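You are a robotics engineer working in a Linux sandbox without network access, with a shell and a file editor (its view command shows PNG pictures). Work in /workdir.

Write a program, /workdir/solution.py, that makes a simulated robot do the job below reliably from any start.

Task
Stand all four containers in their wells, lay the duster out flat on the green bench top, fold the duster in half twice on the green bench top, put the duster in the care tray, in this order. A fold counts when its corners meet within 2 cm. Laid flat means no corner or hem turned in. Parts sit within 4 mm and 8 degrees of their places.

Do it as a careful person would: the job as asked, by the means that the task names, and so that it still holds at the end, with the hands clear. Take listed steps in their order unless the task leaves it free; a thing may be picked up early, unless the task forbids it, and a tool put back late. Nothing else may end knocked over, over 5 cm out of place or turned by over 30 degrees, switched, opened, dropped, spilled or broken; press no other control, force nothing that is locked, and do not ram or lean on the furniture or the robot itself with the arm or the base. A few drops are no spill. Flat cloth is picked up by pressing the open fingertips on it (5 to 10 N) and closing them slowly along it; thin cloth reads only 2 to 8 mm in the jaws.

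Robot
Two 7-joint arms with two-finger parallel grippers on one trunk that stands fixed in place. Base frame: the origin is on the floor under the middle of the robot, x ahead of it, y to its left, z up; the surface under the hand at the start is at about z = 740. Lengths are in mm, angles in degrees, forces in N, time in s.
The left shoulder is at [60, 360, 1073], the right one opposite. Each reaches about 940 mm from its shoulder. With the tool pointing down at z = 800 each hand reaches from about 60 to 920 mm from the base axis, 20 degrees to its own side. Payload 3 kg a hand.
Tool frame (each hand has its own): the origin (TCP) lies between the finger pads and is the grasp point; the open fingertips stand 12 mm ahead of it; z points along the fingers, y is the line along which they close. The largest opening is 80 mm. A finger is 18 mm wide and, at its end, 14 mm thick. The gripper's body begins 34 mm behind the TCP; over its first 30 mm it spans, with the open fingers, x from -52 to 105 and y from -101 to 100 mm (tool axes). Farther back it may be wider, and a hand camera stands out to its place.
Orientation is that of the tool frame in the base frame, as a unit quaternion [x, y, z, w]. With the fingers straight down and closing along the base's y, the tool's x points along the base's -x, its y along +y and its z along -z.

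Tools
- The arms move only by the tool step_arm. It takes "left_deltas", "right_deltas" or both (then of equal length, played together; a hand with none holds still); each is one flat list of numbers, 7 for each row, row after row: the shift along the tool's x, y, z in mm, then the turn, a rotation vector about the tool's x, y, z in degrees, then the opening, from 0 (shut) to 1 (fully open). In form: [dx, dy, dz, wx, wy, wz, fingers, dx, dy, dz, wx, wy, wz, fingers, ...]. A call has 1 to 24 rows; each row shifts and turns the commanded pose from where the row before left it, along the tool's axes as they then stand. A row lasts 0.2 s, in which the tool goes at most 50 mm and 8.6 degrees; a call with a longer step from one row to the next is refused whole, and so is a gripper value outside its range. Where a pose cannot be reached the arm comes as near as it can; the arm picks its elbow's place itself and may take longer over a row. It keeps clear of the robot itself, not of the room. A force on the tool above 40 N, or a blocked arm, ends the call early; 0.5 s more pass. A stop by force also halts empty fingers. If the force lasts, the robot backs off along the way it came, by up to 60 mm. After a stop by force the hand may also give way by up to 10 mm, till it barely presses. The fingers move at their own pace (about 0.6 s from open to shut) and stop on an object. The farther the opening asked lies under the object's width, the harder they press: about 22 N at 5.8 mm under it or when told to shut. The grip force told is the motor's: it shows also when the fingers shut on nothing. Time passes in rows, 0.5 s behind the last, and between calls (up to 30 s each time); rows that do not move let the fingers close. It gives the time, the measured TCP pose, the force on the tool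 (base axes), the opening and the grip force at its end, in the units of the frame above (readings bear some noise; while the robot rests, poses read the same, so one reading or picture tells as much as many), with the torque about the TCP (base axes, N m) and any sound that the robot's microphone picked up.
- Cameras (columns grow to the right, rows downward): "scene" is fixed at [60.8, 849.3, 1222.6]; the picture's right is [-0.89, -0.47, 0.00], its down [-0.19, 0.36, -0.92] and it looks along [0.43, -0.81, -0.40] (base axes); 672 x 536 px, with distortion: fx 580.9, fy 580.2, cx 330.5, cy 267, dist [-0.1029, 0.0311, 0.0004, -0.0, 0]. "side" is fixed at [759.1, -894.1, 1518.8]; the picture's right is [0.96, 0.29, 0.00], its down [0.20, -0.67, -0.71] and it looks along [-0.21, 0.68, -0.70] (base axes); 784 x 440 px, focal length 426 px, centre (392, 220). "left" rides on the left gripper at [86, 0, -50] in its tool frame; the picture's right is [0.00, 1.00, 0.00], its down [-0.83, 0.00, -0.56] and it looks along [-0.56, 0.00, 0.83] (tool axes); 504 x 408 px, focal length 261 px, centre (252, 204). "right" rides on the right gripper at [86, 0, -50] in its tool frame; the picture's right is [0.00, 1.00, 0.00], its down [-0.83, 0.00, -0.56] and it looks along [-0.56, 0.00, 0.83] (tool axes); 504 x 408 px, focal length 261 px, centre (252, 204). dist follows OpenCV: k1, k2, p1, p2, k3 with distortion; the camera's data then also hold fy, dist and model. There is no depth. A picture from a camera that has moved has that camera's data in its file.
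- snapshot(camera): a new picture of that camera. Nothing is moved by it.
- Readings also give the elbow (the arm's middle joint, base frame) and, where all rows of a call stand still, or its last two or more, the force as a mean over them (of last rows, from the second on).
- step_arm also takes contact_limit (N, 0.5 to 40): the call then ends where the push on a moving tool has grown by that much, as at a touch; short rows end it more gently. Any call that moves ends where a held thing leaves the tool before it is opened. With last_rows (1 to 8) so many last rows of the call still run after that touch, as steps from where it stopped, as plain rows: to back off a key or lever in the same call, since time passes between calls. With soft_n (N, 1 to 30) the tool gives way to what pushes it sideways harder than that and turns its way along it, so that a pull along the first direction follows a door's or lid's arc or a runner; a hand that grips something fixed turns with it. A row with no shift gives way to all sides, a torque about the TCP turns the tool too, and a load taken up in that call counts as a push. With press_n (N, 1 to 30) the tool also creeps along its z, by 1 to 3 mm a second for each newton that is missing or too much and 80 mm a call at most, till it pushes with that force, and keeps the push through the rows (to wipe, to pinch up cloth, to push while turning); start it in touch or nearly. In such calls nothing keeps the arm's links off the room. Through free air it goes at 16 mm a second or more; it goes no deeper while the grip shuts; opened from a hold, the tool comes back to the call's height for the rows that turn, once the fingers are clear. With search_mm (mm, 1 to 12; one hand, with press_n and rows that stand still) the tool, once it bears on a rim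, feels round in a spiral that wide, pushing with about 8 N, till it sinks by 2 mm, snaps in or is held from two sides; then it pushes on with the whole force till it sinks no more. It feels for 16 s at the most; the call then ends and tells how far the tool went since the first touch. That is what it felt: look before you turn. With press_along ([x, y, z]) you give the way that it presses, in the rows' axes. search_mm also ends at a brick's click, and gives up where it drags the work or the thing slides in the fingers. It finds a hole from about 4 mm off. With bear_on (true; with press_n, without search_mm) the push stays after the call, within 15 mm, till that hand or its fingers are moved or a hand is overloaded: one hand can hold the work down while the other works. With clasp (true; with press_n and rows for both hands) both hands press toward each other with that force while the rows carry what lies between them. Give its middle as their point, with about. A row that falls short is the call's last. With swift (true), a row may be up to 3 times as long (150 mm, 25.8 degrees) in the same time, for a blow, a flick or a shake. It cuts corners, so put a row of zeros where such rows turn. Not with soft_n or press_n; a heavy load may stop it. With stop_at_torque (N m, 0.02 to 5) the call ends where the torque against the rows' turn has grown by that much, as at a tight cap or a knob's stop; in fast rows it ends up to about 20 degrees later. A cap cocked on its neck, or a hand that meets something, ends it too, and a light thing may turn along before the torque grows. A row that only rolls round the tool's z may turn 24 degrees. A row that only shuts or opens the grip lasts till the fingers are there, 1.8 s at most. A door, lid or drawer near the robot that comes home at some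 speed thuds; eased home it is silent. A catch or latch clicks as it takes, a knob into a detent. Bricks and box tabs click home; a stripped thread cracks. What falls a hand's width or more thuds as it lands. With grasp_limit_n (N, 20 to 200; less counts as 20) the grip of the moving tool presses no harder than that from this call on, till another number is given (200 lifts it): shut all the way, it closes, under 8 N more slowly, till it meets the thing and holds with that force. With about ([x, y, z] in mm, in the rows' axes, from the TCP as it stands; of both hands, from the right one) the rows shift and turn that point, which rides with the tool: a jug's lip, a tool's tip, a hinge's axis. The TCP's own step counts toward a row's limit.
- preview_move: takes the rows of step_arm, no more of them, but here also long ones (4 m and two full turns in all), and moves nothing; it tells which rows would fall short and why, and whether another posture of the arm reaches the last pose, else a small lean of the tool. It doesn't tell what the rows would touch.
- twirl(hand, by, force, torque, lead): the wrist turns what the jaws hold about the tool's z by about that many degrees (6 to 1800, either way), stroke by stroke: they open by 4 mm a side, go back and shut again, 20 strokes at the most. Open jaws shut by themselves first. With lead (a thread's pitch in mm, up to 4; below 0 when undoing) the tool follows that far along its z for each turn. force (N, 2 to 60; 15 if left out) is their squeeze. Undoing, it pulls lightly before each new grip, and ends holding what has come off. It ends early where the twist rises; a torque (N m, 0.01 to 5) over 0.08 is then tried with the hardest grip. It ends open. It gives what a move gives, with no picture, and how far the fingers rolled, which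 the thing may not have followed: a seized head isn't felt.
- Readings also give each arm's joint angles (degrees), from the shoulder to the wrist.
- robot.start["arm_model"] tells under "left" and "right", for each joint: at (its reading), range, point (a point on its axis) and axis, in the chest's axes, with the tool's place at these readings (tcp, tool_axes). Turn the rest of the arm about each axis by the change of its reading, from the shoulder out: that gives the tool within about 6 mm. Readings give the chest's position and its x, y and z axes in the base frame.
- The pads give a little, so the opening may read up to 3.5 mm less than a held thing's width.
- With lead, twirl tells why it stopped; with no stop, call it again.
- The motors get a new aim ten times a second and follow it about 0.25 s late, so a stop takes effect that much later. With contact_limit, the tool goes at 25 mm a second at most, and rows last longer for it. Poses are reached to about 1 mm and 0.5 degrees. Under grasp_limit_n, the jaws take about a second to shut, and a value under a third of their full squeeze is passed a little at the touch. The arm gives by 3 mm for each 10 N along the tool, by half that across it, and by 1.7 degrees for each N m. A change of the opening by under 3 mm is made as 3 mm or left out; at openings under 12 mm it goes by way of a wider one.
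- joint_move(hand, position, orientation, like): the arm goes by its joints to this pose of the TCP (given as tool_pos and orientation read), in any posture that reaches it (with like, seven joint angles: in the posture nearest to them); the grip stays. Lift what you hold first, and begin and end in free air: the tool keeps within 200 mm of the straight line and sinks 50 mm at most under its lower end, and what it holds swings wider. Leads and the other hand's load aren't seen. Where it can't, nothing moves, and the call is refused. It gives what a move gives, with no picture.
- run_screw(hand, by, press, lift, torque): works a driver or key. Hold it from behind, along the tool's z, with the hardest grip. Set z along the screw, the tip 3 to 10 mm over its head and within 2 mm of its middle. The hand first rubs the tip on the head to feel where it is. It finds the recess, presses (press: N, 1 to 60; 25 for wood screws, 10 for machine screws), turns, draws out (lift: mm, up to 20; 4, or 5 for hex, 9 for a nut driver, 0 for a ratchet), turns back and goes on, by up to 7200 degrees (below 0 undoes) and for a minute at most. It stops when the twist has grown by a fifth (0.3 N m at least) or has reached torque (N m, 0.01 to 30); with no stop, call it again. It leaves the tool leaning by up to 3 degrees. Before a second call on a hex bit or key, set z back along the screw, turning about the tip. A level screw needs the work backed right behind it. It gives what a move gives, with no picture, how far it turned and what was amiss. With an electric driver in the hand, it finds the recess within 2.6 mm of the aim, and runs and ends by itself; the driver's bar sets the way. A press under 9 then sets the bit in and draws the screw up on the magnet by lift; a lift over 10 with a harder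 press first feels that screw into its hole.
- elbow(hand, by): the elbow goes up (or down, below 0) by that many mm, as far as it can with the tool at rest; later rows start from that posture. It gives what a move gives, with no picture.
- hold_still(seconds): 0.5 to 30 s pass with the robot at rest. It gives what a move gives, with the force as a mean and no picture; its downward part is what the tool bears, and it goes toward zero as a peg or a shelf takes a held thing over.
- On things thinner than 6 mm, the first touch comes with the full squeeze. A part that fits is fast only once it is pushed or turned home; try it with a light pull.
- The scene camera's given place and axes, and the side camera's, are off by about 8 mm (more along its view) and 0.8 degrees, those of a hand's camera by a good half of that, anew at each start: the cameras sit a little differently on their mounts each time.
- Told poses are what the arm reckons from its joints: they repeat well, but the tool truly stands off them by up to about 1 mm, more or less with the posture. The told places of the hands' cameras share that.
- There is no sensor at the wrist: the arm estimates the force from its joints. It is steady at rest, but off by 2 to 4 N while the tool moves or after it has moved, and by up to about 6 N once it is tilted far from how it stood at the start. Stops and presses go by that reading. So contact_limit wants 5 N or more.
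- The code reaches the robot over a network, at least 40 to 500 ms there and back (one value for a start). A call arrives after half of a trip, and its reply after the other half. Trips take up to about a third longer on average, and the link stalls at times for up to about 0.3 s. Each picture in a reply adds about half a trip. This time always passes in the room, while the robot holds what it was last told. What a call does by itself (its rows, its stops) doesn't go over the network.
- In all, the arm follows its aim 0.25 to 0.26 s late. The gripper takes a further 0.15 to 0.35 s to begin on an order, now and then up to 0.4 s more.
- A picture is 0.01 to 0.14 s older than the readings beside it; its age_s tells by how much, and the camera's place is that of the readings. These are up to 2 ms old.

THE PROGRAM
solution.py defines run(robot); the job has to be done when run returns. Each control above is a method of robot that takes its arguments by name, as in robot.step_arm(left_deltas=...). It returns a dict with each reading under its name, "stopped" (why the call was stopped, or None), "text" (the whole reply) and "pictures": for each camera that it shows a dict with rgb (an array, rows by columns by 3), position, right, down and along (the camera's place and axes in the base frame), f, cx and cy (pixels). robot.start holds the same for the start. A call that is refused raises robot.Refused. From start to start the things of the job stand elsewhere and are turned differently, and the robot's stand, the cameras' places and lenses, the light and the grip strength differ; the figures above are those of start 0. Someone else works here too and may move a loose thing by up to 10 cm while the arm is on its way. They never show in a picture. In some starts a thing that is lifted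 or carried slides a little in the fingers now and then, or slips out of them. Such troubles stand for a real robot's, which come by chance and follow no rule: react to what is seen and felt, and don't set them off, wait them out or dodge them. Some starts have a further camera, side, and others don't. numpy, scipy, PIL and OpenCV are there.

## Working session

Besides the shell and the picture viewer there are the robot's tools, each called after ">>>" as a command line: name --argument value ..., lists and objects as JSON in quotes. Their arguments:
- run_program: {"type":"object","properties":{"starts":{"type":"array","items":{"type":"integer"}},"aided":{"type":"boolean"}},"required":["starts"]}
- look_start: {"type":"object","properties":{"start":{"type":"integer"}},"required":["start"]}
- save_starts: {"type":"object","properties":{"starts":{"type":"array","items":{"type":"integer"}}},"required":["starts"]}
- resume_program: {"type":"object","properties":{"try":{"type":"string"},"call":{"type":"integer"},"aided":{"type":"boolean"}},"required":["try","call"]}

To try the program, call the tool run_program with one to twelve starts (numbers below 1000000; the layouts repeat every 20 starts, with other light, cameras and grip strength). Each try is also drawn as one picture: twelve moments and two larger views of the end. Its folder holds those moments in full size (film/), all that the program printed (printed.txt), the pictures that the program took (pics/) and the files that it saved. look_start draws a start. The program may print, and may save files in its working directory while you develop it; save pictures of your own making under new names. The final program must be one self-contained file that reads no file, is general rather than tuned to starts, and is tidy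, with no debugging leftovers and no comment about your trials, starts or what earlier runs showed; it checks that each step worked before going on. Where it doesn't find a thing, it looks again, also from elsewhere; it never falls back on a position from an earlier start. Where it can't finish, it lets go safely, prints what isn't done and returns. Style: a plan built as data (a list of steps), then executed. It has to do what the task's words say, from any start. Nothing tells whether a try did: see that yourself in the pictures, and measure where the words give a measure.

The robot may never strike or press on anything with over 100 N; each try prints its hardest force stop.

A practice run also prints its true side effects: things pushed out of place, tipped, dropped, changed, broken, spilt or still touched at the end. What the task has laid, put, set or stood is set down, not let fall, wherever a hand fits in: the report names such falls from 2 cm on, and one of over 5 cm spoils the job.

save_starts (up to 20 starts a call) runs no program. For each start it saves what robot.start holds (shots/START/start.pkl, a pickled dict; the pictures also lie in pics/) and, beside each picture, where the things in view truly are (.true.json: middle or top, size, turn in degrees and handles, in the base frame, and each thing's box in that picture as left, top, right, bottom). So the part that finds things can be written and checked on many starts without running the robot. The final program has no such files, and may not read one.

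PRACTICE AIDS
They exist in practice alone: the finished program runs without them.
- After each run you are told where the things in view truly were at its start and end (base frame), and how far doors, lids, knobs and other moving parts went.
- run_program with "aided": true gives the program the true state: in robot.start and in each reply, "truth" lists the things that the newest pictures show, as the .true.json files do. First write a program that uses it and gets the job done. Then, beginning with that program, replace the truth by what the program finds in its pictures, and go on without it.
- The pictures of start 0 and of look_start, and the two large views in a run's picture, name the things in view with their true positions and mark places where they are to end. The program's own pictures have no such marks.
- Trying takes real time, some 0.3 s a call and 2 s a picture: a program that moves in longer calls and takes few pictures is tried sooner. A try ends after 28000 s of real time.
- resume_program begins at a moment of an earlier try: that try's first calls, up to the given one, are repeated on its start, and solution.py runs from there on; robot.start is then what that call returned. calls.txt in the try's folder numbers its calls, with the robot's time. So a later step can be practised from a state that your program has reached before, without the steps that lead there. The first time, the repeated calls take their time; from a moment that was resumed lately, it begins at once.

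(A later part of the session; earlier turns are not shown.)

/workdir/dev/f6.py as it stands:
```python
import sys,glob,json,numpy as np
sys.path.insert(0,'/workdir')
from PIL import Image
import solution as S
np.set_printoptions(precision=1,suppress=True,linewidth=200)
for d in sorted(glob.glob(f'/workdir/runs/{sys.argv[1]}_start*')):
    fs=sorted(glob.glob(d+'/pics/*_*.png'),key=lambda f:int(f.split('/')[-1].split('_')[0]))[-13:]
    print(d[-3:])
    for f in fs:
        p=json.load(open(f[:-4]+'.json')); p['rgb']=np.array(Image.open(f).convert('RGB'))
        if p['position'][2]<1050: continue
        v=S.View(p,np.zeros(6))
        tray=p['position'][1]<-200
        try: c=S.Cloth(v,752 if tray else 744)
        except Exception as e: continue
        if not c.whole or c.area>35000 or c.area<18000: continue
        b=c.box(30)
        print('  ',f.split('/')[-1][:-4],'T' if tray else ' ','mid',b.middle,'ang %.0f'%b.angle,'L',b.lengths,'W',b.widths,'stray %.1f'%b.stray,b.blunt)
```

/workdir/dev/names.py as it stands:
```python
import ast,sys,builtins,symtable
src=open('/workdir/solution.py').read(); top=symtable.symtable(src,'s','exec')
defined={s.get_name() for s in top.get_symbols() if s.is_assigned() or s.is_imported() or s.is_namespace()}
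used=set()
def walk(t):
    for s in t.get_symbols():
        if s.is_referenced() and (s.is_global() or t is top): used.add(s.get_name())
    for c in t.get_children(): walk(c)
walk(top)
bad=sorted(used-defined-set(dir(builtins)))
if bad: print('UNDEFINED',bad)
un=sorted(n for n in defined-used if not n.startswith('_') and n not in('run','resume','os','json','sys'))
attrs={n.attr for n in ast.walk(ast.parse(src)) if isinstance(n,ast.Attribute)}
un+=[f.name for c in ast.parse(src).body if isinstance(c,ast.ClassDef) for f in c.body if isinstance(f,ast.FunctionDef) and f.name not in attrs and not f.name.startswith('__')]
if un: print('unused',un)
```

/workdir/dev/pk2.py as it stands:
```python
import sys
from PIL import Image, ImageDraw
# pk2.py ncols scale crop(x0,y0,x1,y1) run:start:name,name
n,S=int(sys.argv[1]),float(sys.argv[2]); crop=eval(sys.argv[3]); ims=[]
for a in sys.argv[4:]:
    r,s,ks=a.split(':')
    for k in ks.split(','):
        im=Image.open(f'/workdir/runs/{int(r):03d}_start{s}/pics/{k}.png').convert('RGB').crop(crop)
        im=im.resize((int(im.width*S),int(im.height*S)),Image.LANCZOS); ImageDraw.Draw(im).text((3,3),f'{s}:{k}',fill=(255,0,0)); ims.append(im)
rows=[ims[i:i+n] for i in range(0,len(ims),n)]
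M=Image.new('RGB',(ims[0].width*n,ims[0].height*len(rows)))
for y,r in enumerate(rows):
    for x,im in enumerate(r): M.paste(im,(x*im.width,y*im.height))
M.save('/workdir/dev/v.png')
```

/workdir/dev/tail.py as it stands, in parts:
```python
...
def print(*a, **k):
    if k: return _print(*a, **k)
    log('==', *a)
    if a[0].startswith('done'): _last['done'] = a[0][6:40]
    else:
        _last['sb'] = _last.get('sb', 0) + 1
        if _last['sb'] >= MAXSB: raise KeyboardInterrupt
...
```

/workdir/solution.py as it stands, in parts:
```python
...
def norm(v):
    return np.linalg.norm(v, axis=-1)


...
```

>>> run_program --starts '[212,213,214,215,216,217,218,219,225,230]'

```text
start 212: the program ran to its end; ended at 651 s after 299 calls; force stops 0; side effects: none; picture: runs/117_start212/film.png
truly, at the start (base frame, mm): light oil bottle middle [565.0, 244.0, 790.0], turned -10.0 degrees; metal polish pot middle [367.0, 199.0, 766.0], turned 90.0 degrees; grease tub middle [504.0, 181.0, 770.0], turned -98.0 degrees; wax stick middle [670.0, 98.0, 771.0], turned 121.0 degrees; duster middle [566.0, -58.0, 760.0], its own corners [[560.0, -44.0, 741.0], [535.0, 53.0, 762.0], [498.0, -75.0, 753.0], [533.0, -200.0, 741.0]], 26% lying open; green bench top top [560.0, -85.0, 740.0], turned 90.0 degrees; care tray top [454.0, -400.0, 748.0], turned 90.0 degrees; care tray middle [485.0, -400.0, 754.0], turned -90.0 degrees; light switch rocker middle [833.0, 200.0, 1193.0], turned to 7.0 degrees (shut -7.0, open 7.0)
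truly, at the end (base frame, mm): light oil bottle middle [600.0, -316.0, 798.0], turned 49.0 degrees; metal polish pot middle [600.0, -377.0, 774.0], turned 150.0 degrees; grease tub middle [599.0, -440.0, 778.0], turned -38.0 degrees; wax stick middle [600.0, -492.0, 779.0], turned -179.0 degrees; duster middle [444.0, -402.0, 752.0], its own corners [[378.0, -470.0, 749.0], [375.0, -482.0, 755.0], [370.0, -477.0, 752.0], [374.0, -475.0, 751.0]], 27% lying open; green bench top top [560.0, -85.0, 740.0], turned 90.0 degrees; care tray top [452.0, -400.0, 748.0], turned 90.0 degrees; care tray middle [483.0, -400.0, 754.0], turned -90.0 degrees
truly, parts that move: light switch rocker turns from -7 (shut) to 7 (open) degrees: 7 at the start, 7 to 7 on the way, 7 at the end; door lever turns from 0 (shut) to 40 (open) degrees: -0 at the start, -0 to -0 on the way, -0 at the end
done: survey the bench
done: stand the wax stick in its well
done: stand the grease tub in its well
done: stand the polish pot in its well
done: stand the oil bottle in its well
done: lay the duster flat
done: fold the duster in half
done: fold the duster in half again
done: put the duster in the tray
done: check the wells and take the hands away

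start 213: the program ran to its end; ended at 797 s after 400 calls; force stops 0; side effects: none; picture: runs/117_start213/film.png
truly, at the start (base frame, mm): light oil bottle middle [584.0, 92.0, 790.0], turned 173.0 degrees; metal polish pot middle [498.0, 136.0, 766.0], turned 32.0 degrees; grease tub middle [369.0, 260.0, 770.0], turned -91.0 degrees; wax stick middle [636.0, 242.0, 771.0], turned 171.0 degrees; duster middle [538.0, -154.0, 761.0], its own corners [[529.0, -158.0, 741.0], [509.0, -77.0, 741.0], [490.0, -167.0, 811.0], [546.0, -288.0, 741.0]], 23% lying open; green bench top top [560.0, -135.0, 740.0], turned 90.0 degrees; care tray top [454.0, -450.0, 748.0], turned 90.0 degrees; light switch rocker middle [833.0, 150.0, 1193.0], turned to 7.0 degrees (shut -7.0, open 7.0); care tray middle [485.0, -450.0, 754.0], turned -90.0 degrees
truly, at the end (base frame, mm): light oil bottle middle [600.0, -365.0, 798.0], turned -127.0 degrees; metal polish pot middle [601.0, -426.0, 774.0], turned 94.0 degrees; grease tub middle [602.0, -488.0, 778.0], turned -30.0 degrees; wax stick middle [601.0, -539.0, 779.0], turned -128.0 degrees; duster middle [449.0, -451.0, 752.0], its own corners [[387.0, -527.0, 757.0], [376.0, -526.0, 758.0], [383.0, -527.0, 753.0], [377.0, -525.0, 752.0]], 26% lying open; green bench top top [560.0, -135.0, 740.0], turned 90.0 degrees; care tray top [454.0, -450.0, 748.0], turned 90.0 degrees; care tray middle [485.0, -450.0, 754.0], turned -90.0 degrees
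truly, parts that move: light switch rocker turns from -7 (shut) to 7 (open) degrees: 7 at the start, 7 to 7 on the way, 7 at the end; door lever turns from 0 (shut) to 40 (open) degrees: -0 at the start, -0 to -0 on the way, -0 at the end
done: survey the bench
done: stand the wax stick in its well
done: stand the grease tub in its well
setback in 'stand the polish pot in its well': stopped in row 5 (right hand): the held thing left the tool; the commanded pose is now the measured one
setback in 'stand the polish pot in its well': the polish pot does not sit right in the fingers
done: stand the polish pot in its well
done: stand the oil bottle in its well
done: lay the duster flat
done: fold the duster in half
done: fold the duster in half again
done: put the duster in the tray
done: check the wells and take the hands away

start 214: the program ran to its end; ended at 1084 s after 446 calls; force stops 0; side effects: none; picture: runs/117_start214/film.png
truly, at the start (base frame, mm): light oil bottle middle [804.0, 47.0, 790.0], turned 71.0 degrees; metal polish pot middle [594.0, 345.0, 766.0], turned 75.0 degrees; grease tub middle [692.0, 174.0, 770.0], turned 90.0 degrees; wax stick middle [595.0, 140.0, 771.0], turned -168.0 degrees; duster middle [601.0, -16.0, 761.0], its own corners [[586.0, -29.0, 741.0], [628.0, 96.0, 749.0], [541.0, -13.0, 754.0], [539.0, -132.0, 741.0]], 23% lying open; green bench top top [660.0, -35.0, 740.0], turned 90.0 degrees; care tray top [554.0, -350.0, 748.0], turned 90.0 degrees; care tray middle [585.0, -350.0, 754.0], turned -90.0 degrees; light switch rocker middle [934.0, 250.0, 1193.0], turned to 7.0 degrees (shut -7.0, open 7.0)
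truly, at the end (base frame, mm): light oil bottle middle [700.0, -265.0, 798.0], turned 161.0 degrees; metal polish pot middle [700.0, -327.0, 774.0], turned 135.0 degrees; grease tub middle [701.0, -388.0, 778.0], turned 150.0 degrees; wax stick middle [702.0, -441.0, 779.0], turned -109.0 degrees; duster middle [547.0, -352.0, 752.0], its own corners [[478.0, -425.0, 749.0], [476.0, -427.0, 750.0], [474.0, -430.0, 752.0], [487.0, -430.0, 756.0]], 27% lying open; green bench top top [660.0, -35.0, 740.0], turned 90.0 degrees; care tray top [554.0, -350.0, 748.0], turned 90.0 degrees; care tray middle [585.0, -350.0, 754.0], turned -90.0 degrees
truly, parts that move: light switch rocker turns from -7 (shut) to 7 (open) degrees: 7 at the start, 7 to 7 on the way, 7 at the end; door lever turns from 0 (shut) to 40 (open) degrees: -0 at the start, -0 to -0 on the way, -0 at the end
done: survey the bench
done: stand the wax stick in its well
done: stand the grease tub in its well
done: stand the polish pot in its well
setback in 'stand the oil bottle in its well': stopped in row 4 (right hand): the held thing left the tool; the commanded pose is now the measured one
done: stand the oil bottle in its well
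done: lay the duster flat
done: fold the duster in half
done: fold the duster in half again
done: put the duster in the tray
done: check the wells and take the hands away

start 215: the program ran to its end; ended at 791 s after 365 calls; force stops 0; side effects: none; picture: runs/117_start215/film.png
truly, at the start (base frame, mm): light oil bottle middle [528.0, 144.0, 790.0], turned 178.0 degrees; metal polish pot middle [598.0, 282.0, 766.0], turned 82.0 degrees; grease tub middle [357.0, 235.0, 770.0], turned 40.0 degrees; wax stick middle [567.0, 208.0, 771.0], turned 13.0 degrees; duster middle [566.0, -62.0, 760.0], its own corners [[561.0, -51.0, 741.0], [587.0, 54.0, 761.0], [498.0, -9.0, 801.0], [509.0, -170.0, 741.0]], 26% lying open; green bench top top [560.0, -35.0, 740.0], turned 90.0 degrees; care tray top [454.0, -350.0, 748.0], turned 90.0 degrees; care tray middle [485.0, -350.0, 754.0], turned -90.0 degrees; light switch rocker middle [834.0, 250.0, 1193.0], turned to 7.0 degrees (shut -7.0, open 7.0)
truly, at the end (base frame, mm): light oil bottle middle [601.0, -265.0, 798.0], turned -117.0 degrees; metal polish pot middle [601.0, -326.0, 774.0], turned 141.0 degrees; grease tub middle [601.0, -389.0, 778.0], turned 94.0 degrees; wax stick middle [602.0, -441.0, 779.0], turned 163.0 degrees; duster middle [449.0, -350.0, 752.0], its own corners [[373.0, -420.0, 750.0], [377.0, -422.0, 749.0], [381.0, -425.0, 755.0], [377.0, -426.0, 752.0]], 26% lying open; green bench top top [560.0, -35.0, 740.0], turned 90.0 degrees; care tray top [454.0, -350.0, 748.0], turned 90.0 degrees; care tray middle [485.0, -350.0, 754.0], turned -90.0 degrees
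truly, parts that move: light switch rocker turns from -7 (shut) to 7 (open) degrees: 7 at the start, 7 to 7 on the way, 7 at the end; door lever turns from 0 (shut) to 40 (open) degrees: -0 at the start, -0 to -0 on the way, -0 at the end
done: survey the bench
done: stand the wax stick in its well
done: stand the grease tub in its well
done: stand the polish pot in its well
done: stand the oil bottle in its well
done: lay the duster flat
done: fold the duster in half
done: fold the duster in half again
done: put the duster in the tray
done: check the wells and take the hands away

start 216: the program ran to its end; ended at 593 s after 300 calls; force stops 0; side effects: none; picture: runs/117_start216/film.png
truly, at the start (base frame, mm): light oil bottle middle [462.0, 205.0, 790.0], turned -113.0 degrees; metal polish pot middle [534.0, 255.0, 766.0], turned -135.0 degrees; grease tub middle [734.0, 345.0, 770.0], turned 132.0 degrees; wax stick middle [644.0, 131.0, 771.0], turned 141.0 degrees; duster middle [663.0, -36.0, 759.0], its own corners [[655.0, -32.0, 741.0], [654.0, 77.0, 755.0], [632.0, 33.0, 789.0], [617.0, -145.0, 741.0]], 26% lying open; green bench top top [610.0, -85.0, 740.0], turned 90.0 degrees; care tray top [504.0, -400.0, 748.0], turned 90.0 degrees; light switch rocker middle [883.0, 200.0, 1193.0], turned to 7.0 degrees (shut -7.0, open 7.0); care tray middle [535.0, -400.0, 754.0], turned -90.0 degrees
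truly, at the end (base frame, mm): light oil bottle middle [651.0, -315.0, 798.0], turned -53.0 degrees; metal polish pot middle [651.0, -375.0, 774.0], turned 135.0 degrees; grease tub middle [651.0, -439.0, 778.0], turned 177.0 degrees; wax stick middle [652.0, -490.0, 779.0], turned -158.0 degrees; duster middle [498.0, -402.0, 752.0], its own corners [[432.0, -478.0, 749.0], [433.0, -481.0, 754.0], [429.0, -481.0, 752.0], [432.0, -481.0, 751.0]], 26% lying open; green bench top top [610.0, -85.0, 740.0], turned 90.0 degrees; care tray top [504.0, -400.0, 748.0], turned 90.0 degrees; care tray middle [535.0, -400.0, 754.0], turned -90.0 degrees
truly, parts that move: light switch rocker turns from -7 (shut) to 7 (open) degrees: 7 at the start, 7 to 7 on the way, 7 at the end
done: survey the bench
done: stand the wax stick in its well
done: stand the grease tub in its well
done: stand the polish pot in its well
done: stand the oil bottle in its well
done: lay the duster flat
done: fold the duster in half
done: fold the duster in half again
done: put the duster in the tray
done: check the wells and take the hands away

start 217: the program ran to its end; ended at 1172 s after 566 calls; force stops 0; side effects: none; picture: runs/117_start217/film.png
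truly, at the start (base frame, mm): light oil bottle middle [515.0, 234.0, 790.0], turned 124.0 degrees; metal polish pot middle [588.0, 291.0, 766.0], turned 101.0 degrees; grease tub middle [404.0, 296.0, 770.0], turned -20.0 degrees; wax stick middle [469.0, 162.0, 771.0], turned -132.0 degrees; duster middle [512.0, -14.0, 760.0], its own corners [[510.0, -19.0, 741.0], [503.0, 103.0, 755.0], [469.0, 46.0, 804.0], [472.0, -126.0, 741.0]], 24% lying open; green bench top top [560.0, -35.0, 740.0], turned 90.0 degrees; care tray top [454.0, -350.0, 748.0], turned 90.0 degrees; light switch rocker middle [833.0, 250.0, 1193.0], turned to 7.0 degrees (shut -7.0, open 7.0); care tray middle [485.0, -350.0, 754.0], turned -90.0 degrees
truly, at the end (base frame, mm): light oil bottle middle [600.0, -264.0, 798.0], turned -159.0 degrees; metal polish pot middle [600.0, -326.0, 774.0], turned 160.0 degrees; grease tub middle [602.0, -389.0, 778.0], turned 55.0 degrees; wax stick middle [601.0, -439.0, 779.0], turned -88.0 degrees; duster middle [447.0, -350.0, 751.0], its own corners [[373.0, -422.0, 751.0], [368.0, -422.0, 752.0], [379.0, -425.0, 756.0], [373.0, -420.0, 749.0]], 27% lying open; green bench top top [560.0, -35.0, 740.0], turned 90.0 degrees; care tray top [454.0, -350.0, 748.0], turned 90.0 degrees; care tray middle [485.0, -350.0, 754.0], turned -90.0 degrees
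truly, parts that move: light switch rocker turns from -7 (shut) to 7 (open) degrees: 7 at the start, 7 to 7 on the way, 7 at the end
done: survey the bench
done: stand the wax stick in its well
done: stand the grease tub in its well
setback in 'stand the polish pot in its well': the fingers missed the polish pot
setback in 'stand the polish pot in its well': stopped in row 5 (right hand): the held thing left the tool; the commanded pose is now the measured one
done: stand the polish pot in its well
done: stand the oil bottle in its well
done: lay the duster flat
done: fold the duster in half
done: fold the duster in half again
done: put the duster in the tray
done: check the wells and take the hands away

start 218: the program ran to its end; ended at 710 s after 304 calls; force stops 0; side effects: none; picture: runs/117_start218/film.png
truly, at the start (base frame, mm): light oil bottle middle [756.0, 77.0, 790.0], turned -45.0 degrees; metal polish pot middle [642.0, 225.0, 766.0], turned -124.0 degrees; grease tub middle [446.0, 138.0, 770.0], turned -174.0 degrees; wax stick middle [588.0, -13.0, 771.0], turned 153.0 degrees; duster middle [587.0, -112.0, 762.0], its own corners [[590.0, -110.0, 741.0], [526.0, -20.0, 760.0], [516.0, -166.0, 760.0], [624.0, -250.0, 741.0]], 27% lying open; green bench top top [560.0, -185.0, 740.0], turned 90.0 degrees; care tray top [454.0, -500.0, 748.0], turned 90.0 degrees; light switch rocker middle [834.0, 100.0, 1193.0], turned to 7.0 degrees (shut -7.0, open 7.0); care tray middle [485.0, -500.0, 754.0], turned -90.0 degrees
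truly, at the end (base frame, mm): light oil bottle middle [600.0, -415.0, 798.0], turned 46.0 degrees; metal polish pot middle [601.0, -477.0, 774.0], turned -50.0 degrees; grease tub middle [601.0, -539.0, 778.0], turned -114.0 degrees; wax stick middle [601.0, -590.0, 779.0], turned -147.0 degrees; duster middle [447.0, -501.0, 752.0], its own corners [[379.0, -573.0, 749.0], [383.0, -579.0, 754.0], [377.0, -580.0, 752.0], [376.0, -575.0, 751.0]], 26% lying open; green bench top top [560.0, -185.0, 740.0], turned 90.0 degrees; care tray top [454.0, -500.0, 748.0], turned 90.0 degrees; care tray middle [485.0, -500.0, 754.0], turned -90.0 degrees
truly, parts that move: light switch rocker turns from -7 (shut) to 7 (open) degrees: 7 at the start, 7 to 7 on the way, 7 at the end; door lever turns from 0 (shut) to 40 (open) degrees: -0 at the start, -0 to -0 on the way, -0 at the end
done: survey the bench
done: stand the wax stick in its well
done: stand the grease tub in its well
done: stand the polish pot in its well
done: stand the oil bottle in its well
done: lay the duster flat
done: fold the duster in half
done: fold the duster in half again
done: put the duster in the tray
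done: check the wells and take the hands away

start 219: the program ran to its end; ended at 584 s after 300 calls; force stops 0; side effects: none; picture: runs/117_start219/film.png
truly, at the start (base frame, mm): light oil bottle middle [709.0, -13.0, 790.0], turned 64.0 degrees; metal polish pot middle [676.0, 98.0, 766.0], turned -57.0 degrees; grease tub middle [769.0, 57.0, 770.0], turned -94.0 degrees; wax stick middle [807.0, 155.0, 771.0], turned 132.0 degrees; duster middle [646.0, -227.0, 762.0], its own corners [[643.0, -243.0, 741.0], [623.0, -125.0, 743.0], [610.0, -256.0, 793.0], [647.0, -366.0, 741.0]], 24% lying open; green bench top top [660.0, -185.0, 740.0], turned 90.0 degrees; care tray top [554.0, -500.0, 748.0], turned 90.0 degrees; light switch rocker middle [934.0, 100.0, 1193.0], turned to 7.0 degrees (shut -7.0, open 7.0); care tray middle [585.0, -500.0, 754.0], turned -90.0 degrees; door lever middle [972.0, 461.0, 1021.0], turned to -0.0 degrees (shut 0.0, open 40.0)
truly, at the end (base frame, mm): light oil bottle middle [701.0, -415.0, 798.0], turned 124.0 degrees; metal polish pot middle [701.0, -477.0, 774.0], turned 78.0 degrees; grease tub middle [701.0, -539.0, 778.0], turned 41.0 degrees; wax stick middle [701.0, -591.0, 779.0], turned -168.0 degrees; duster middle [552.0, -510.0, 752.0], its own corners [[481.0, -583.0, 750.0], [478.0, -577.0, 749.0], [493.0, -588.0, 755.0], [477.0, -585.0, 751.0]], 26% lying open; green bench top top [660.0, -185.0, 740.0], turned 90.0 degrees; care tray top [554.0, -500.0, 748.0], turned 90.0 degrees; care tray middle [585.0, -500.0, 754.0], turned -90.0 degrees
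truly, parts that move: light switch rocker turns from -7 (shut) to 7 (open) degrees: 7 at the start, 7 to 7 on the way, 7 at the end; door lever turns from 0 (shut) to 40 (open) degrees: -0 at the start, -0 to -0 on the way, -0 at the end
done: survey the bench
done: stand the wax stick in its well
done: stand the grease tub in its well
done: stand the polish pot in its well
done: stand the oil bottle in its well
done: lay the duster flat
done: fold the duster in half
done: fold the duster in half again
done: put the duster in the tray
done: check the wells and take the hands away

start 225: the program ran to its end; ended at 3061 s after 1293 calls; force stops 0; side effects: none; picture: runs/117_start225/film.png
truly, at the start (base frame, mm): light oil bottle middle [650.0, 103.0, 790.0], turned 170.0 degrees; metal polish pot middle [525.0, 107.0, 766.0], turned 38.0 degrees; grease tub middle [454.0, 193.0, 770.0], turned -146.0 degrees; wax stick middle [626.0, 253.0, 771.0], turned 136.0 degrees; duster middle [581.0, -127.0, 760.0], its own corners [[589.0, -156.0, 741.0], [545.0, -22.0, 756.0], [478.0, -142.0, 755.0], [600.0, -272.0, 741.0]], 29% lying open; green bench top top [610.0, -85.0, 740.0], turned 90.0 degrees; care tray top [504.0, -400.0, 748.0], turned 90.0 degrees; light switch rocker middle [883.0, 200.0, 1193.0], turned to 7.0 degrees (shut -7.0, open 7.0); care tray middle [535.0, -400.0, 754.0], turned -90.0 degrees
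truly, at the end (base frame, mm): light oil bottle middle [651.0, -315.0, 798.0], turned -130.0 degrees; metal polish pot middle [651.0, -376.0, 774.0], turned 97.0 degrees; grease tub middle [651.0, -438.0, 778.0], turned -87.0 degrees; wax stick middle [651.0, -490.0, 779.0], turned -165.0 degrees; duster middle [500.0, -402.0, 752.0], its own corners [[425.0, -470.0, 757.0], [420.0, -473.0, 760.0], [426.0, -473.0, 761.0], [427.0, -470.0, 749.0]], 27% lying open; green bench top top [610.0, -85.0, 740.0], turned 90.0 degrees; care tray top [504.0, -400.0, 748.0], turned 90.0 degrees; care tray middle [535.0, -400.0, 754.0], turned -90.0 degrees
truly, parts that move: light switch rocker turns from -7 (shut) to 7 (open) degrees: 7 at the start, 7 to 7 on the way, 7 at the end; door lever turns from 0 (shut) to 40 (open) degrees: -0 at the start, -0 to -0 on the way, -0 at the end
done: survey the bench
done: stand the wax stick in its well
done: stand the grease tub in its well
done: stand the polish pot in its well
done: stand the oil bottle in its well
done: lay the duster flat
setback in 'fold the duster in half': the duster is not neatly folded in half
done: lay the duster flat
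done: fold the duster in half
done: fold the duster in half again
setback in 'put the duster in the tray': the duster is not neatly folded in four
setback in 'lay the duster flat': the left hand fell short of [ 570.  173. 1150.]
done: lay the duster flat
done: fold the duster in half
done: fold the duster in half again
setback in 'put the duster in the tray': the duster is not neatly folded in four
done: lay the duster flat
done: fold the duster in half
done: fold the duster in half again
done: put the duster in the tray
done: check the wells and take the hands away

start 230: the program ran to its end; ended at 1357 s after 704 calls; force stops 0; side effects: none; picture: runs/117_start230/film.png
truly, at the start (base frame, mm): light oil bottle middle [566.0, 318.0, 790.0], turned 95.0 degrees; metal polish pot middle [846.0, 338.0, 766.0], turned 124.0 degrees; grease tub middle [640.0, 208.0, 770.0], turned -62.0 degrees; wax stick middle [588.0, 207.0, 771.0], turned 99.0 degrees; duster middle [719.0, -20.0, 766.0], its own corners [[724.0, -31.0, 741.0], [698.0, 58.0, 741.0], [686.0, 34.0, 830.0], [701.0, -147.0, 741.0]], 22% lying open; care tray top [654.0, -350.0, 748.0], turned 90.0 degrees; care tray middle [685.0, -350.0, 754.0], turned -90.0 degrees; light switch rocker middle [1034.0, 250.0, 1193.0], turned to 7.0 degrees (shut -7.0, open 7.0)
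truly, at the end (base frame, mm): light oil bottle middle [800.0, -264.0, 798.0], turned 170.0 degrees; metal polish pot middle [801.0, -326.0, 774.0], turned 180.0 degrees; grease tub middle [799.0, -389.0, 778.0], turned -17.0 degrees; wax stick middle [800.0, -439.0, 779.0], turned 54.0 degrees; duster middle [645.0, -352.0, 752.0], its own corners [[578.0, -428.0, 759.0], [577.0, -425.0, 749.0], [574.0, -424.0, 756.0], [576.0, -428.0, 758.0]], 27% lying open; green bench top top [760.0, -35.0, 740.0], turned 90.0 degrees; care tray top [653.0, -350.0, 748.0], turned 90.0 degrees
truly, parts that move: light switch rocker turns from -7 (shut) to 7 (open) degrees: 7 at the start, 7 to 7 on the way, 7 at the end; door lever turns from 0 (shut) to 40 (open) degrees: -0 at the start, -0 to -0 on the way, -0 at the end
done: survey the bench
done: stand the wax stick in its well
done: stand the grease tub in its well
setback in 'stand the polish pot in its well': the fingers missed the polish pot
done: stand the polish pot in its well
done: stand the oil bottle in its well
setback in 'lay the duster flat': stopped in row 17 (right hand): the held thing left the tool; the commanded pose is now the measured one
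setback in 'lay the duster flat': no hem of the hanging duster could be taken
done: lay the duster flat
done: fold the duster in half
done: fold the duster in half again
done: put the duster in the tray
done: check the wells and take the hands away
```

```bash
cd /workdir; cp -r src dev/src_117; cp solution.py dev/solution_117.py; python - <<'E'
import numpy as np
D={212:[[378,-470,749],[375,-482,755],[370,-477,752],[374,-475,751]],
213:[[387,-527,757],[376,-526,758],[383,-527,753],[377,-525,752]],
214:[[478,-425,749],[476,-427,750],[474,-430,752],[487,-430,756]],
215:[[373,-420,750],[377,-422,749],[381,-425,755],[377,-426,752]],
216:[[432,-478,749],[433,-481,754],[429,-481,752],[432,-481,751]],
217:[[373,-422,751],[368,-422,752],[379,-425,756],[373,-420,749]],
218:[[379,-573,749],[383,-579,754],[377,-580,752],[376,-575,751]],
219:[[481,-583,750],[478,-577,749],[493,-588,755],[477,-585,751]],
225:[[425,-470,757],[420,-473,760],[426,-473,761],[427,-470,749]],
230:[[578,-428,759],[577,-425,749],[574,-424,756],[576,-428,758]]}
for k,C in D.items():
    C=np.array(C,float); print(k, round(np.linalg.norm(C[:,None]-C,axis=-1).max(),1))
from PIL import Image
import glob
ims=[Image.open(f'runs/117_start{k}/film.png').crop((713,600,1207,1000)) for k in D]
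M=Image.new('RGB',(494*4,400*3))
for i,im in enumerate(ims): M.paste(im,(i%4*494,i//4*400))
M.resize((1600,972),Image.LANCZOS).save('dev/v.png')
E
python dev/f6.py 117 | head -0; sed -i 's/\[-13:\]/[-int(sys.argv[3]) if len(sys.argv)>3 else -13:]/; s/_start\*/_start{sys.argv[2] if len(sys.argv)>2 else ""}*/' dev/f6.py; sed -i "s/glob.glob(f'\/workdir\/runs\/{sys.argv\[1\]}_start{sys.argv\[2\] if len(sys.argv)>2 else \"\"}\*')/glob.glob('\/workdir\/runs\/'+sys.argv[1]+'_start'+(sys.argv[2] if len(sys.argv)>2 else '')+'*')/" dev/f6.py; python dev/f6.py 117 225 400
```

```text
212 13.7
213 11.4
214 13.6
215 10.7
216 5.9
217 12.1
218 8.8
219 19.5
225 13.4
230 10.5
225
   000_right T mid [ 577.9 -153.4] ang 65 L [228.3 183.1] W [167.9 124.6] stray 28.4 [26.5  8.8  0.1 19.8]
   000_side T mid [ 578.1 -128.7] ang -4 L [162.9  85.9] W [217.7 256.2] stray 35.9 [37.7 22.6 20.1  9.6]
   007_right T mid [ 576.4 -155.8] ang 63 L [223.5 182.6] W [173.9 119.6] stray 27.8 [28.2 18.1  3.6 14.4]
   010_right T mid [ 574.7 -153.3] ang 70 L [237.5 183.9] W [165.  112.8] stray 36.3 [25.2 11.8  6.3 22.9]
   021_right T mid [ 574.4 -138.7] ang -18 L [159.2 121.6] W [189.7 246.7] stray 35.8 [24.8 24.5  8.2  6.3]
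   165_right   mid [ 579.5 -160.2] ang 54 L [188.3 158.5] W [195.2 135.8] stray 24.6 [31.8  9.6  7.7 12.5]
   730_right   mid [556.8   0.3] ang 1 L [156.  156.3] W [160.  156.4] stray 1.5 [2.5 4.3 6.4 2.5]
   734_right   mid [556.8   0.2] ang 1 L [155.7 156.5] W [160.1 156.3] stray 1.7 [2.5 3.9 5.5 2.8]
   736_right   mid [556.6   0.4] ang 1 L [156.2 156.2] W [160.1 156.1] stray 1.5 [2.4 3.9 5.5 3. ]
   743_right   mid [406.   92.4] ang 1 L [157.3 161.7] W [157.2 156.6] stray 5.6 [1.7 2.5 3.5 1.9]
   748_left   mid [397.6  97.1] ang -0 L [161.1 165.7] W [161.4 159.8] stray 5.8 [1.3 2.5 3.  2.7]
   1017_right   mid [562.9  -3.2] ang 2 L [155.1 159.9] W [157.5 157.8] stray 2.0 [1.2 3.  2.7 2.1]
   1021_right   mid [563.1  -3.8] ang 2 L [155.9 159.5] W [157. 158.] stray 2.4 [0.9 3.4 2.6 2.1]
   1023_right   mid [562.8  -3.3] ang 2 L [156.3 159.3] W [157.3 157.8] stray 1.2 [1.4 4.1 2.4 2.3]
   1030_right   mid [405.  86.] ang -0 L [157.6 157.4] W [159.6 156.7] stray 1.9 [2.8 1.5 3.9 3.1]
   1044_right T mid [ 501.3 -404.4] ang 3 L [141.4 159.2] W [159.8 157.4] stray 2.9 [3.5 3.  5.4 3.4]
   1046_right T mid [ 501.  -404.2] ang 3 L [142.5 159.5] W [160.4 157. ] stray 2.7 [4.3 3.4 5.6 3.3]
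   1050_right T mid [ 501.1 -403.9] ang 3 L [142.5 159.6] W [160.4 157. ] stray 2.9 [4.2 3.1 5.5 3.5]
   1338_right   mid [556.8  -4.6] ang 1 L [155.7 158.9] W [158.  156.3] stray 1.7 [1.4 2.9 0.6 2.8]
   1342_right   mid [556.8  -4.4] ang 1 L [155.8 158.6] W [157.8 156.7] stray 1.8 [1.4 2.6 1.4 2.9]
   1344_right   mid [556.7  -4.5] ang 1 L [155.6 158.6] W [157.9 156.5] stray 1.7 [1.5 2.  0.8 2.9]
   1351_right   mid [404.1  87.4] ang -0 L [157.4 155.9] W [159.2 157.7] stray 1.4 [2.6 1.8 2.6 1.2]
   1365_right T mid [ 507.1 -405.4] ang -2 L [156.7 155.3] W [159.4 157.4] stray 0.9 [1.2 3.8 2.3 2.4]
   1367_right T mid [ 506.8 -404.9] ang -2 L [156.5 155.9] W [159.6 156.9] stray 0.9 [1.8 3.2 2.  2.3]
   1369_right T mid [ 507.6 -405.1] ang -2 L [156.8 155.3] W [159.3 157.3] stray 1.0 [1.  3.8 2.  2.6]
```

View /workdir/dev/v.png

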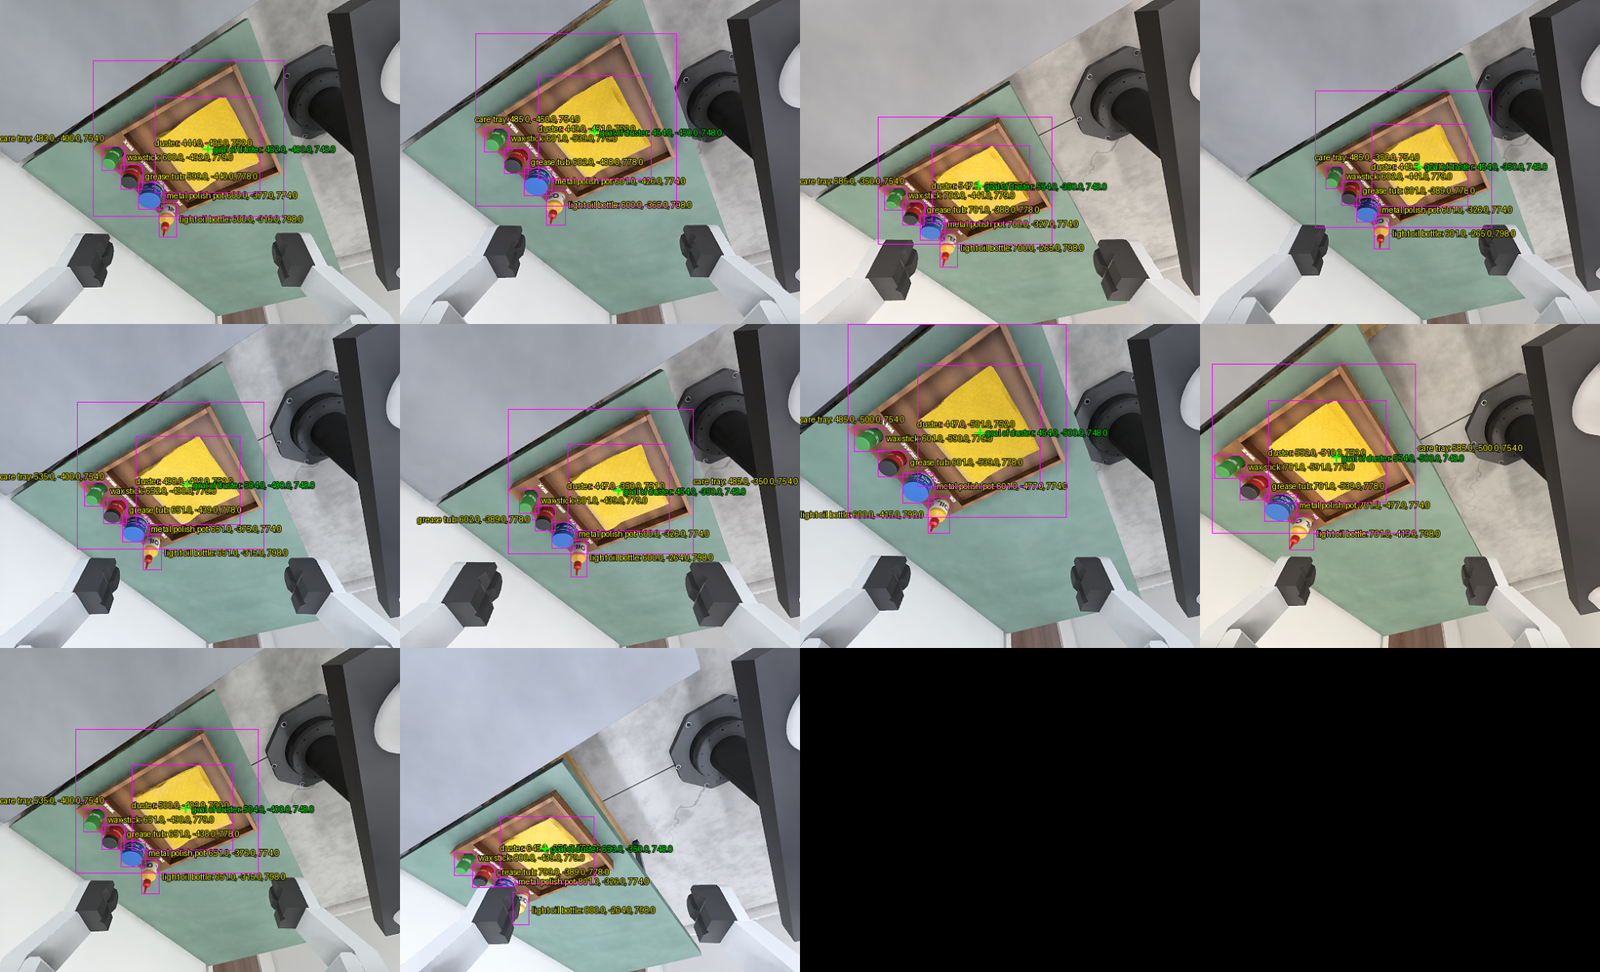

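```bash
cd /workdir; cmp solution.py runs/117_start212/solution.py && echo "same as the file that ran"; grep -n -i -E "open\(|pickle|truth|DEV|\.png|start [0-9]|trial[s ]|debug|import " solution.py; python dev/names.py; ls runs/117_start225/pics/*.png | xargs -n1 basename | awk -F_ '$1>715 && $1<760 || $1>1025 && $1<1055' | tr '\n' ' '; python dev/pk2.py 4 1.25 "(92,0,412,290)" 117:225:736_right,743_right,1046_right,1367_right
```

```text
same as the file that ran
5:from collections import Counter
6:from contextlib import suppress
7:from dataclasses import dataclass, replace
8:from functools import partial
9:from itertools import permutations, product
10:from typing import Callable
12:import cv2
13:import numpy as np
14:from scipy.ndimage import gaussian_filter1d, map_coordinates, minimum_filter1d
15:from scipy.optimize import least_squares, minimize
16:from scipy.spatial.transform import Rotation
289:        fit = least_squares(lambda trial: np.r_[gaps(trial)[used] / 0.5, (trial - start) / sigma], values, loss="cauchy", x_scale=sigma)
1030_right.png 1044_right.png 1046_right.png 1050_right.png 717_left.png 718_right.png 730_right.png 732_right.png 734_right.png 736_right.png 743_right.png 748_left.png 756_right.png 758_right.png 
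```

View /workdir/dev/v.png

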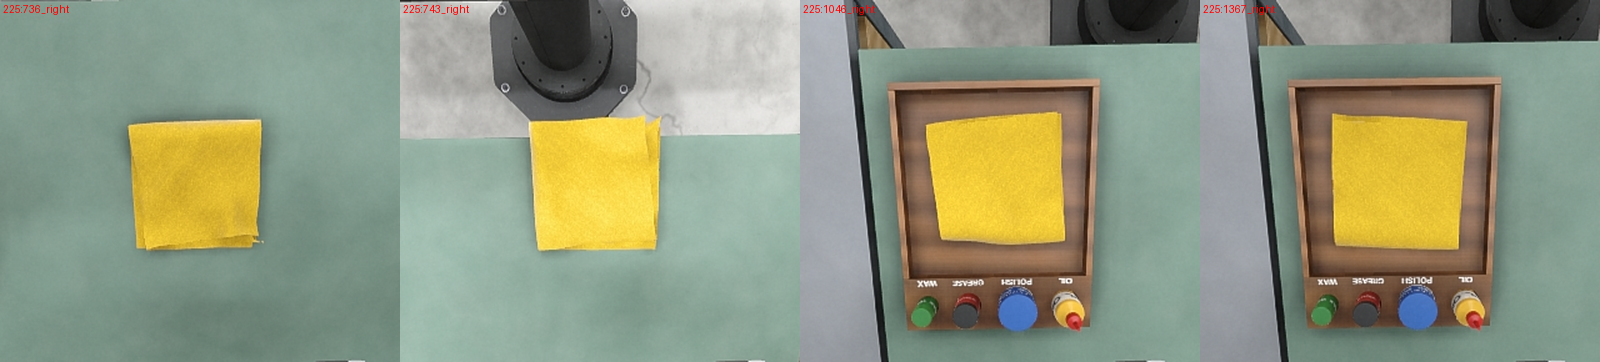

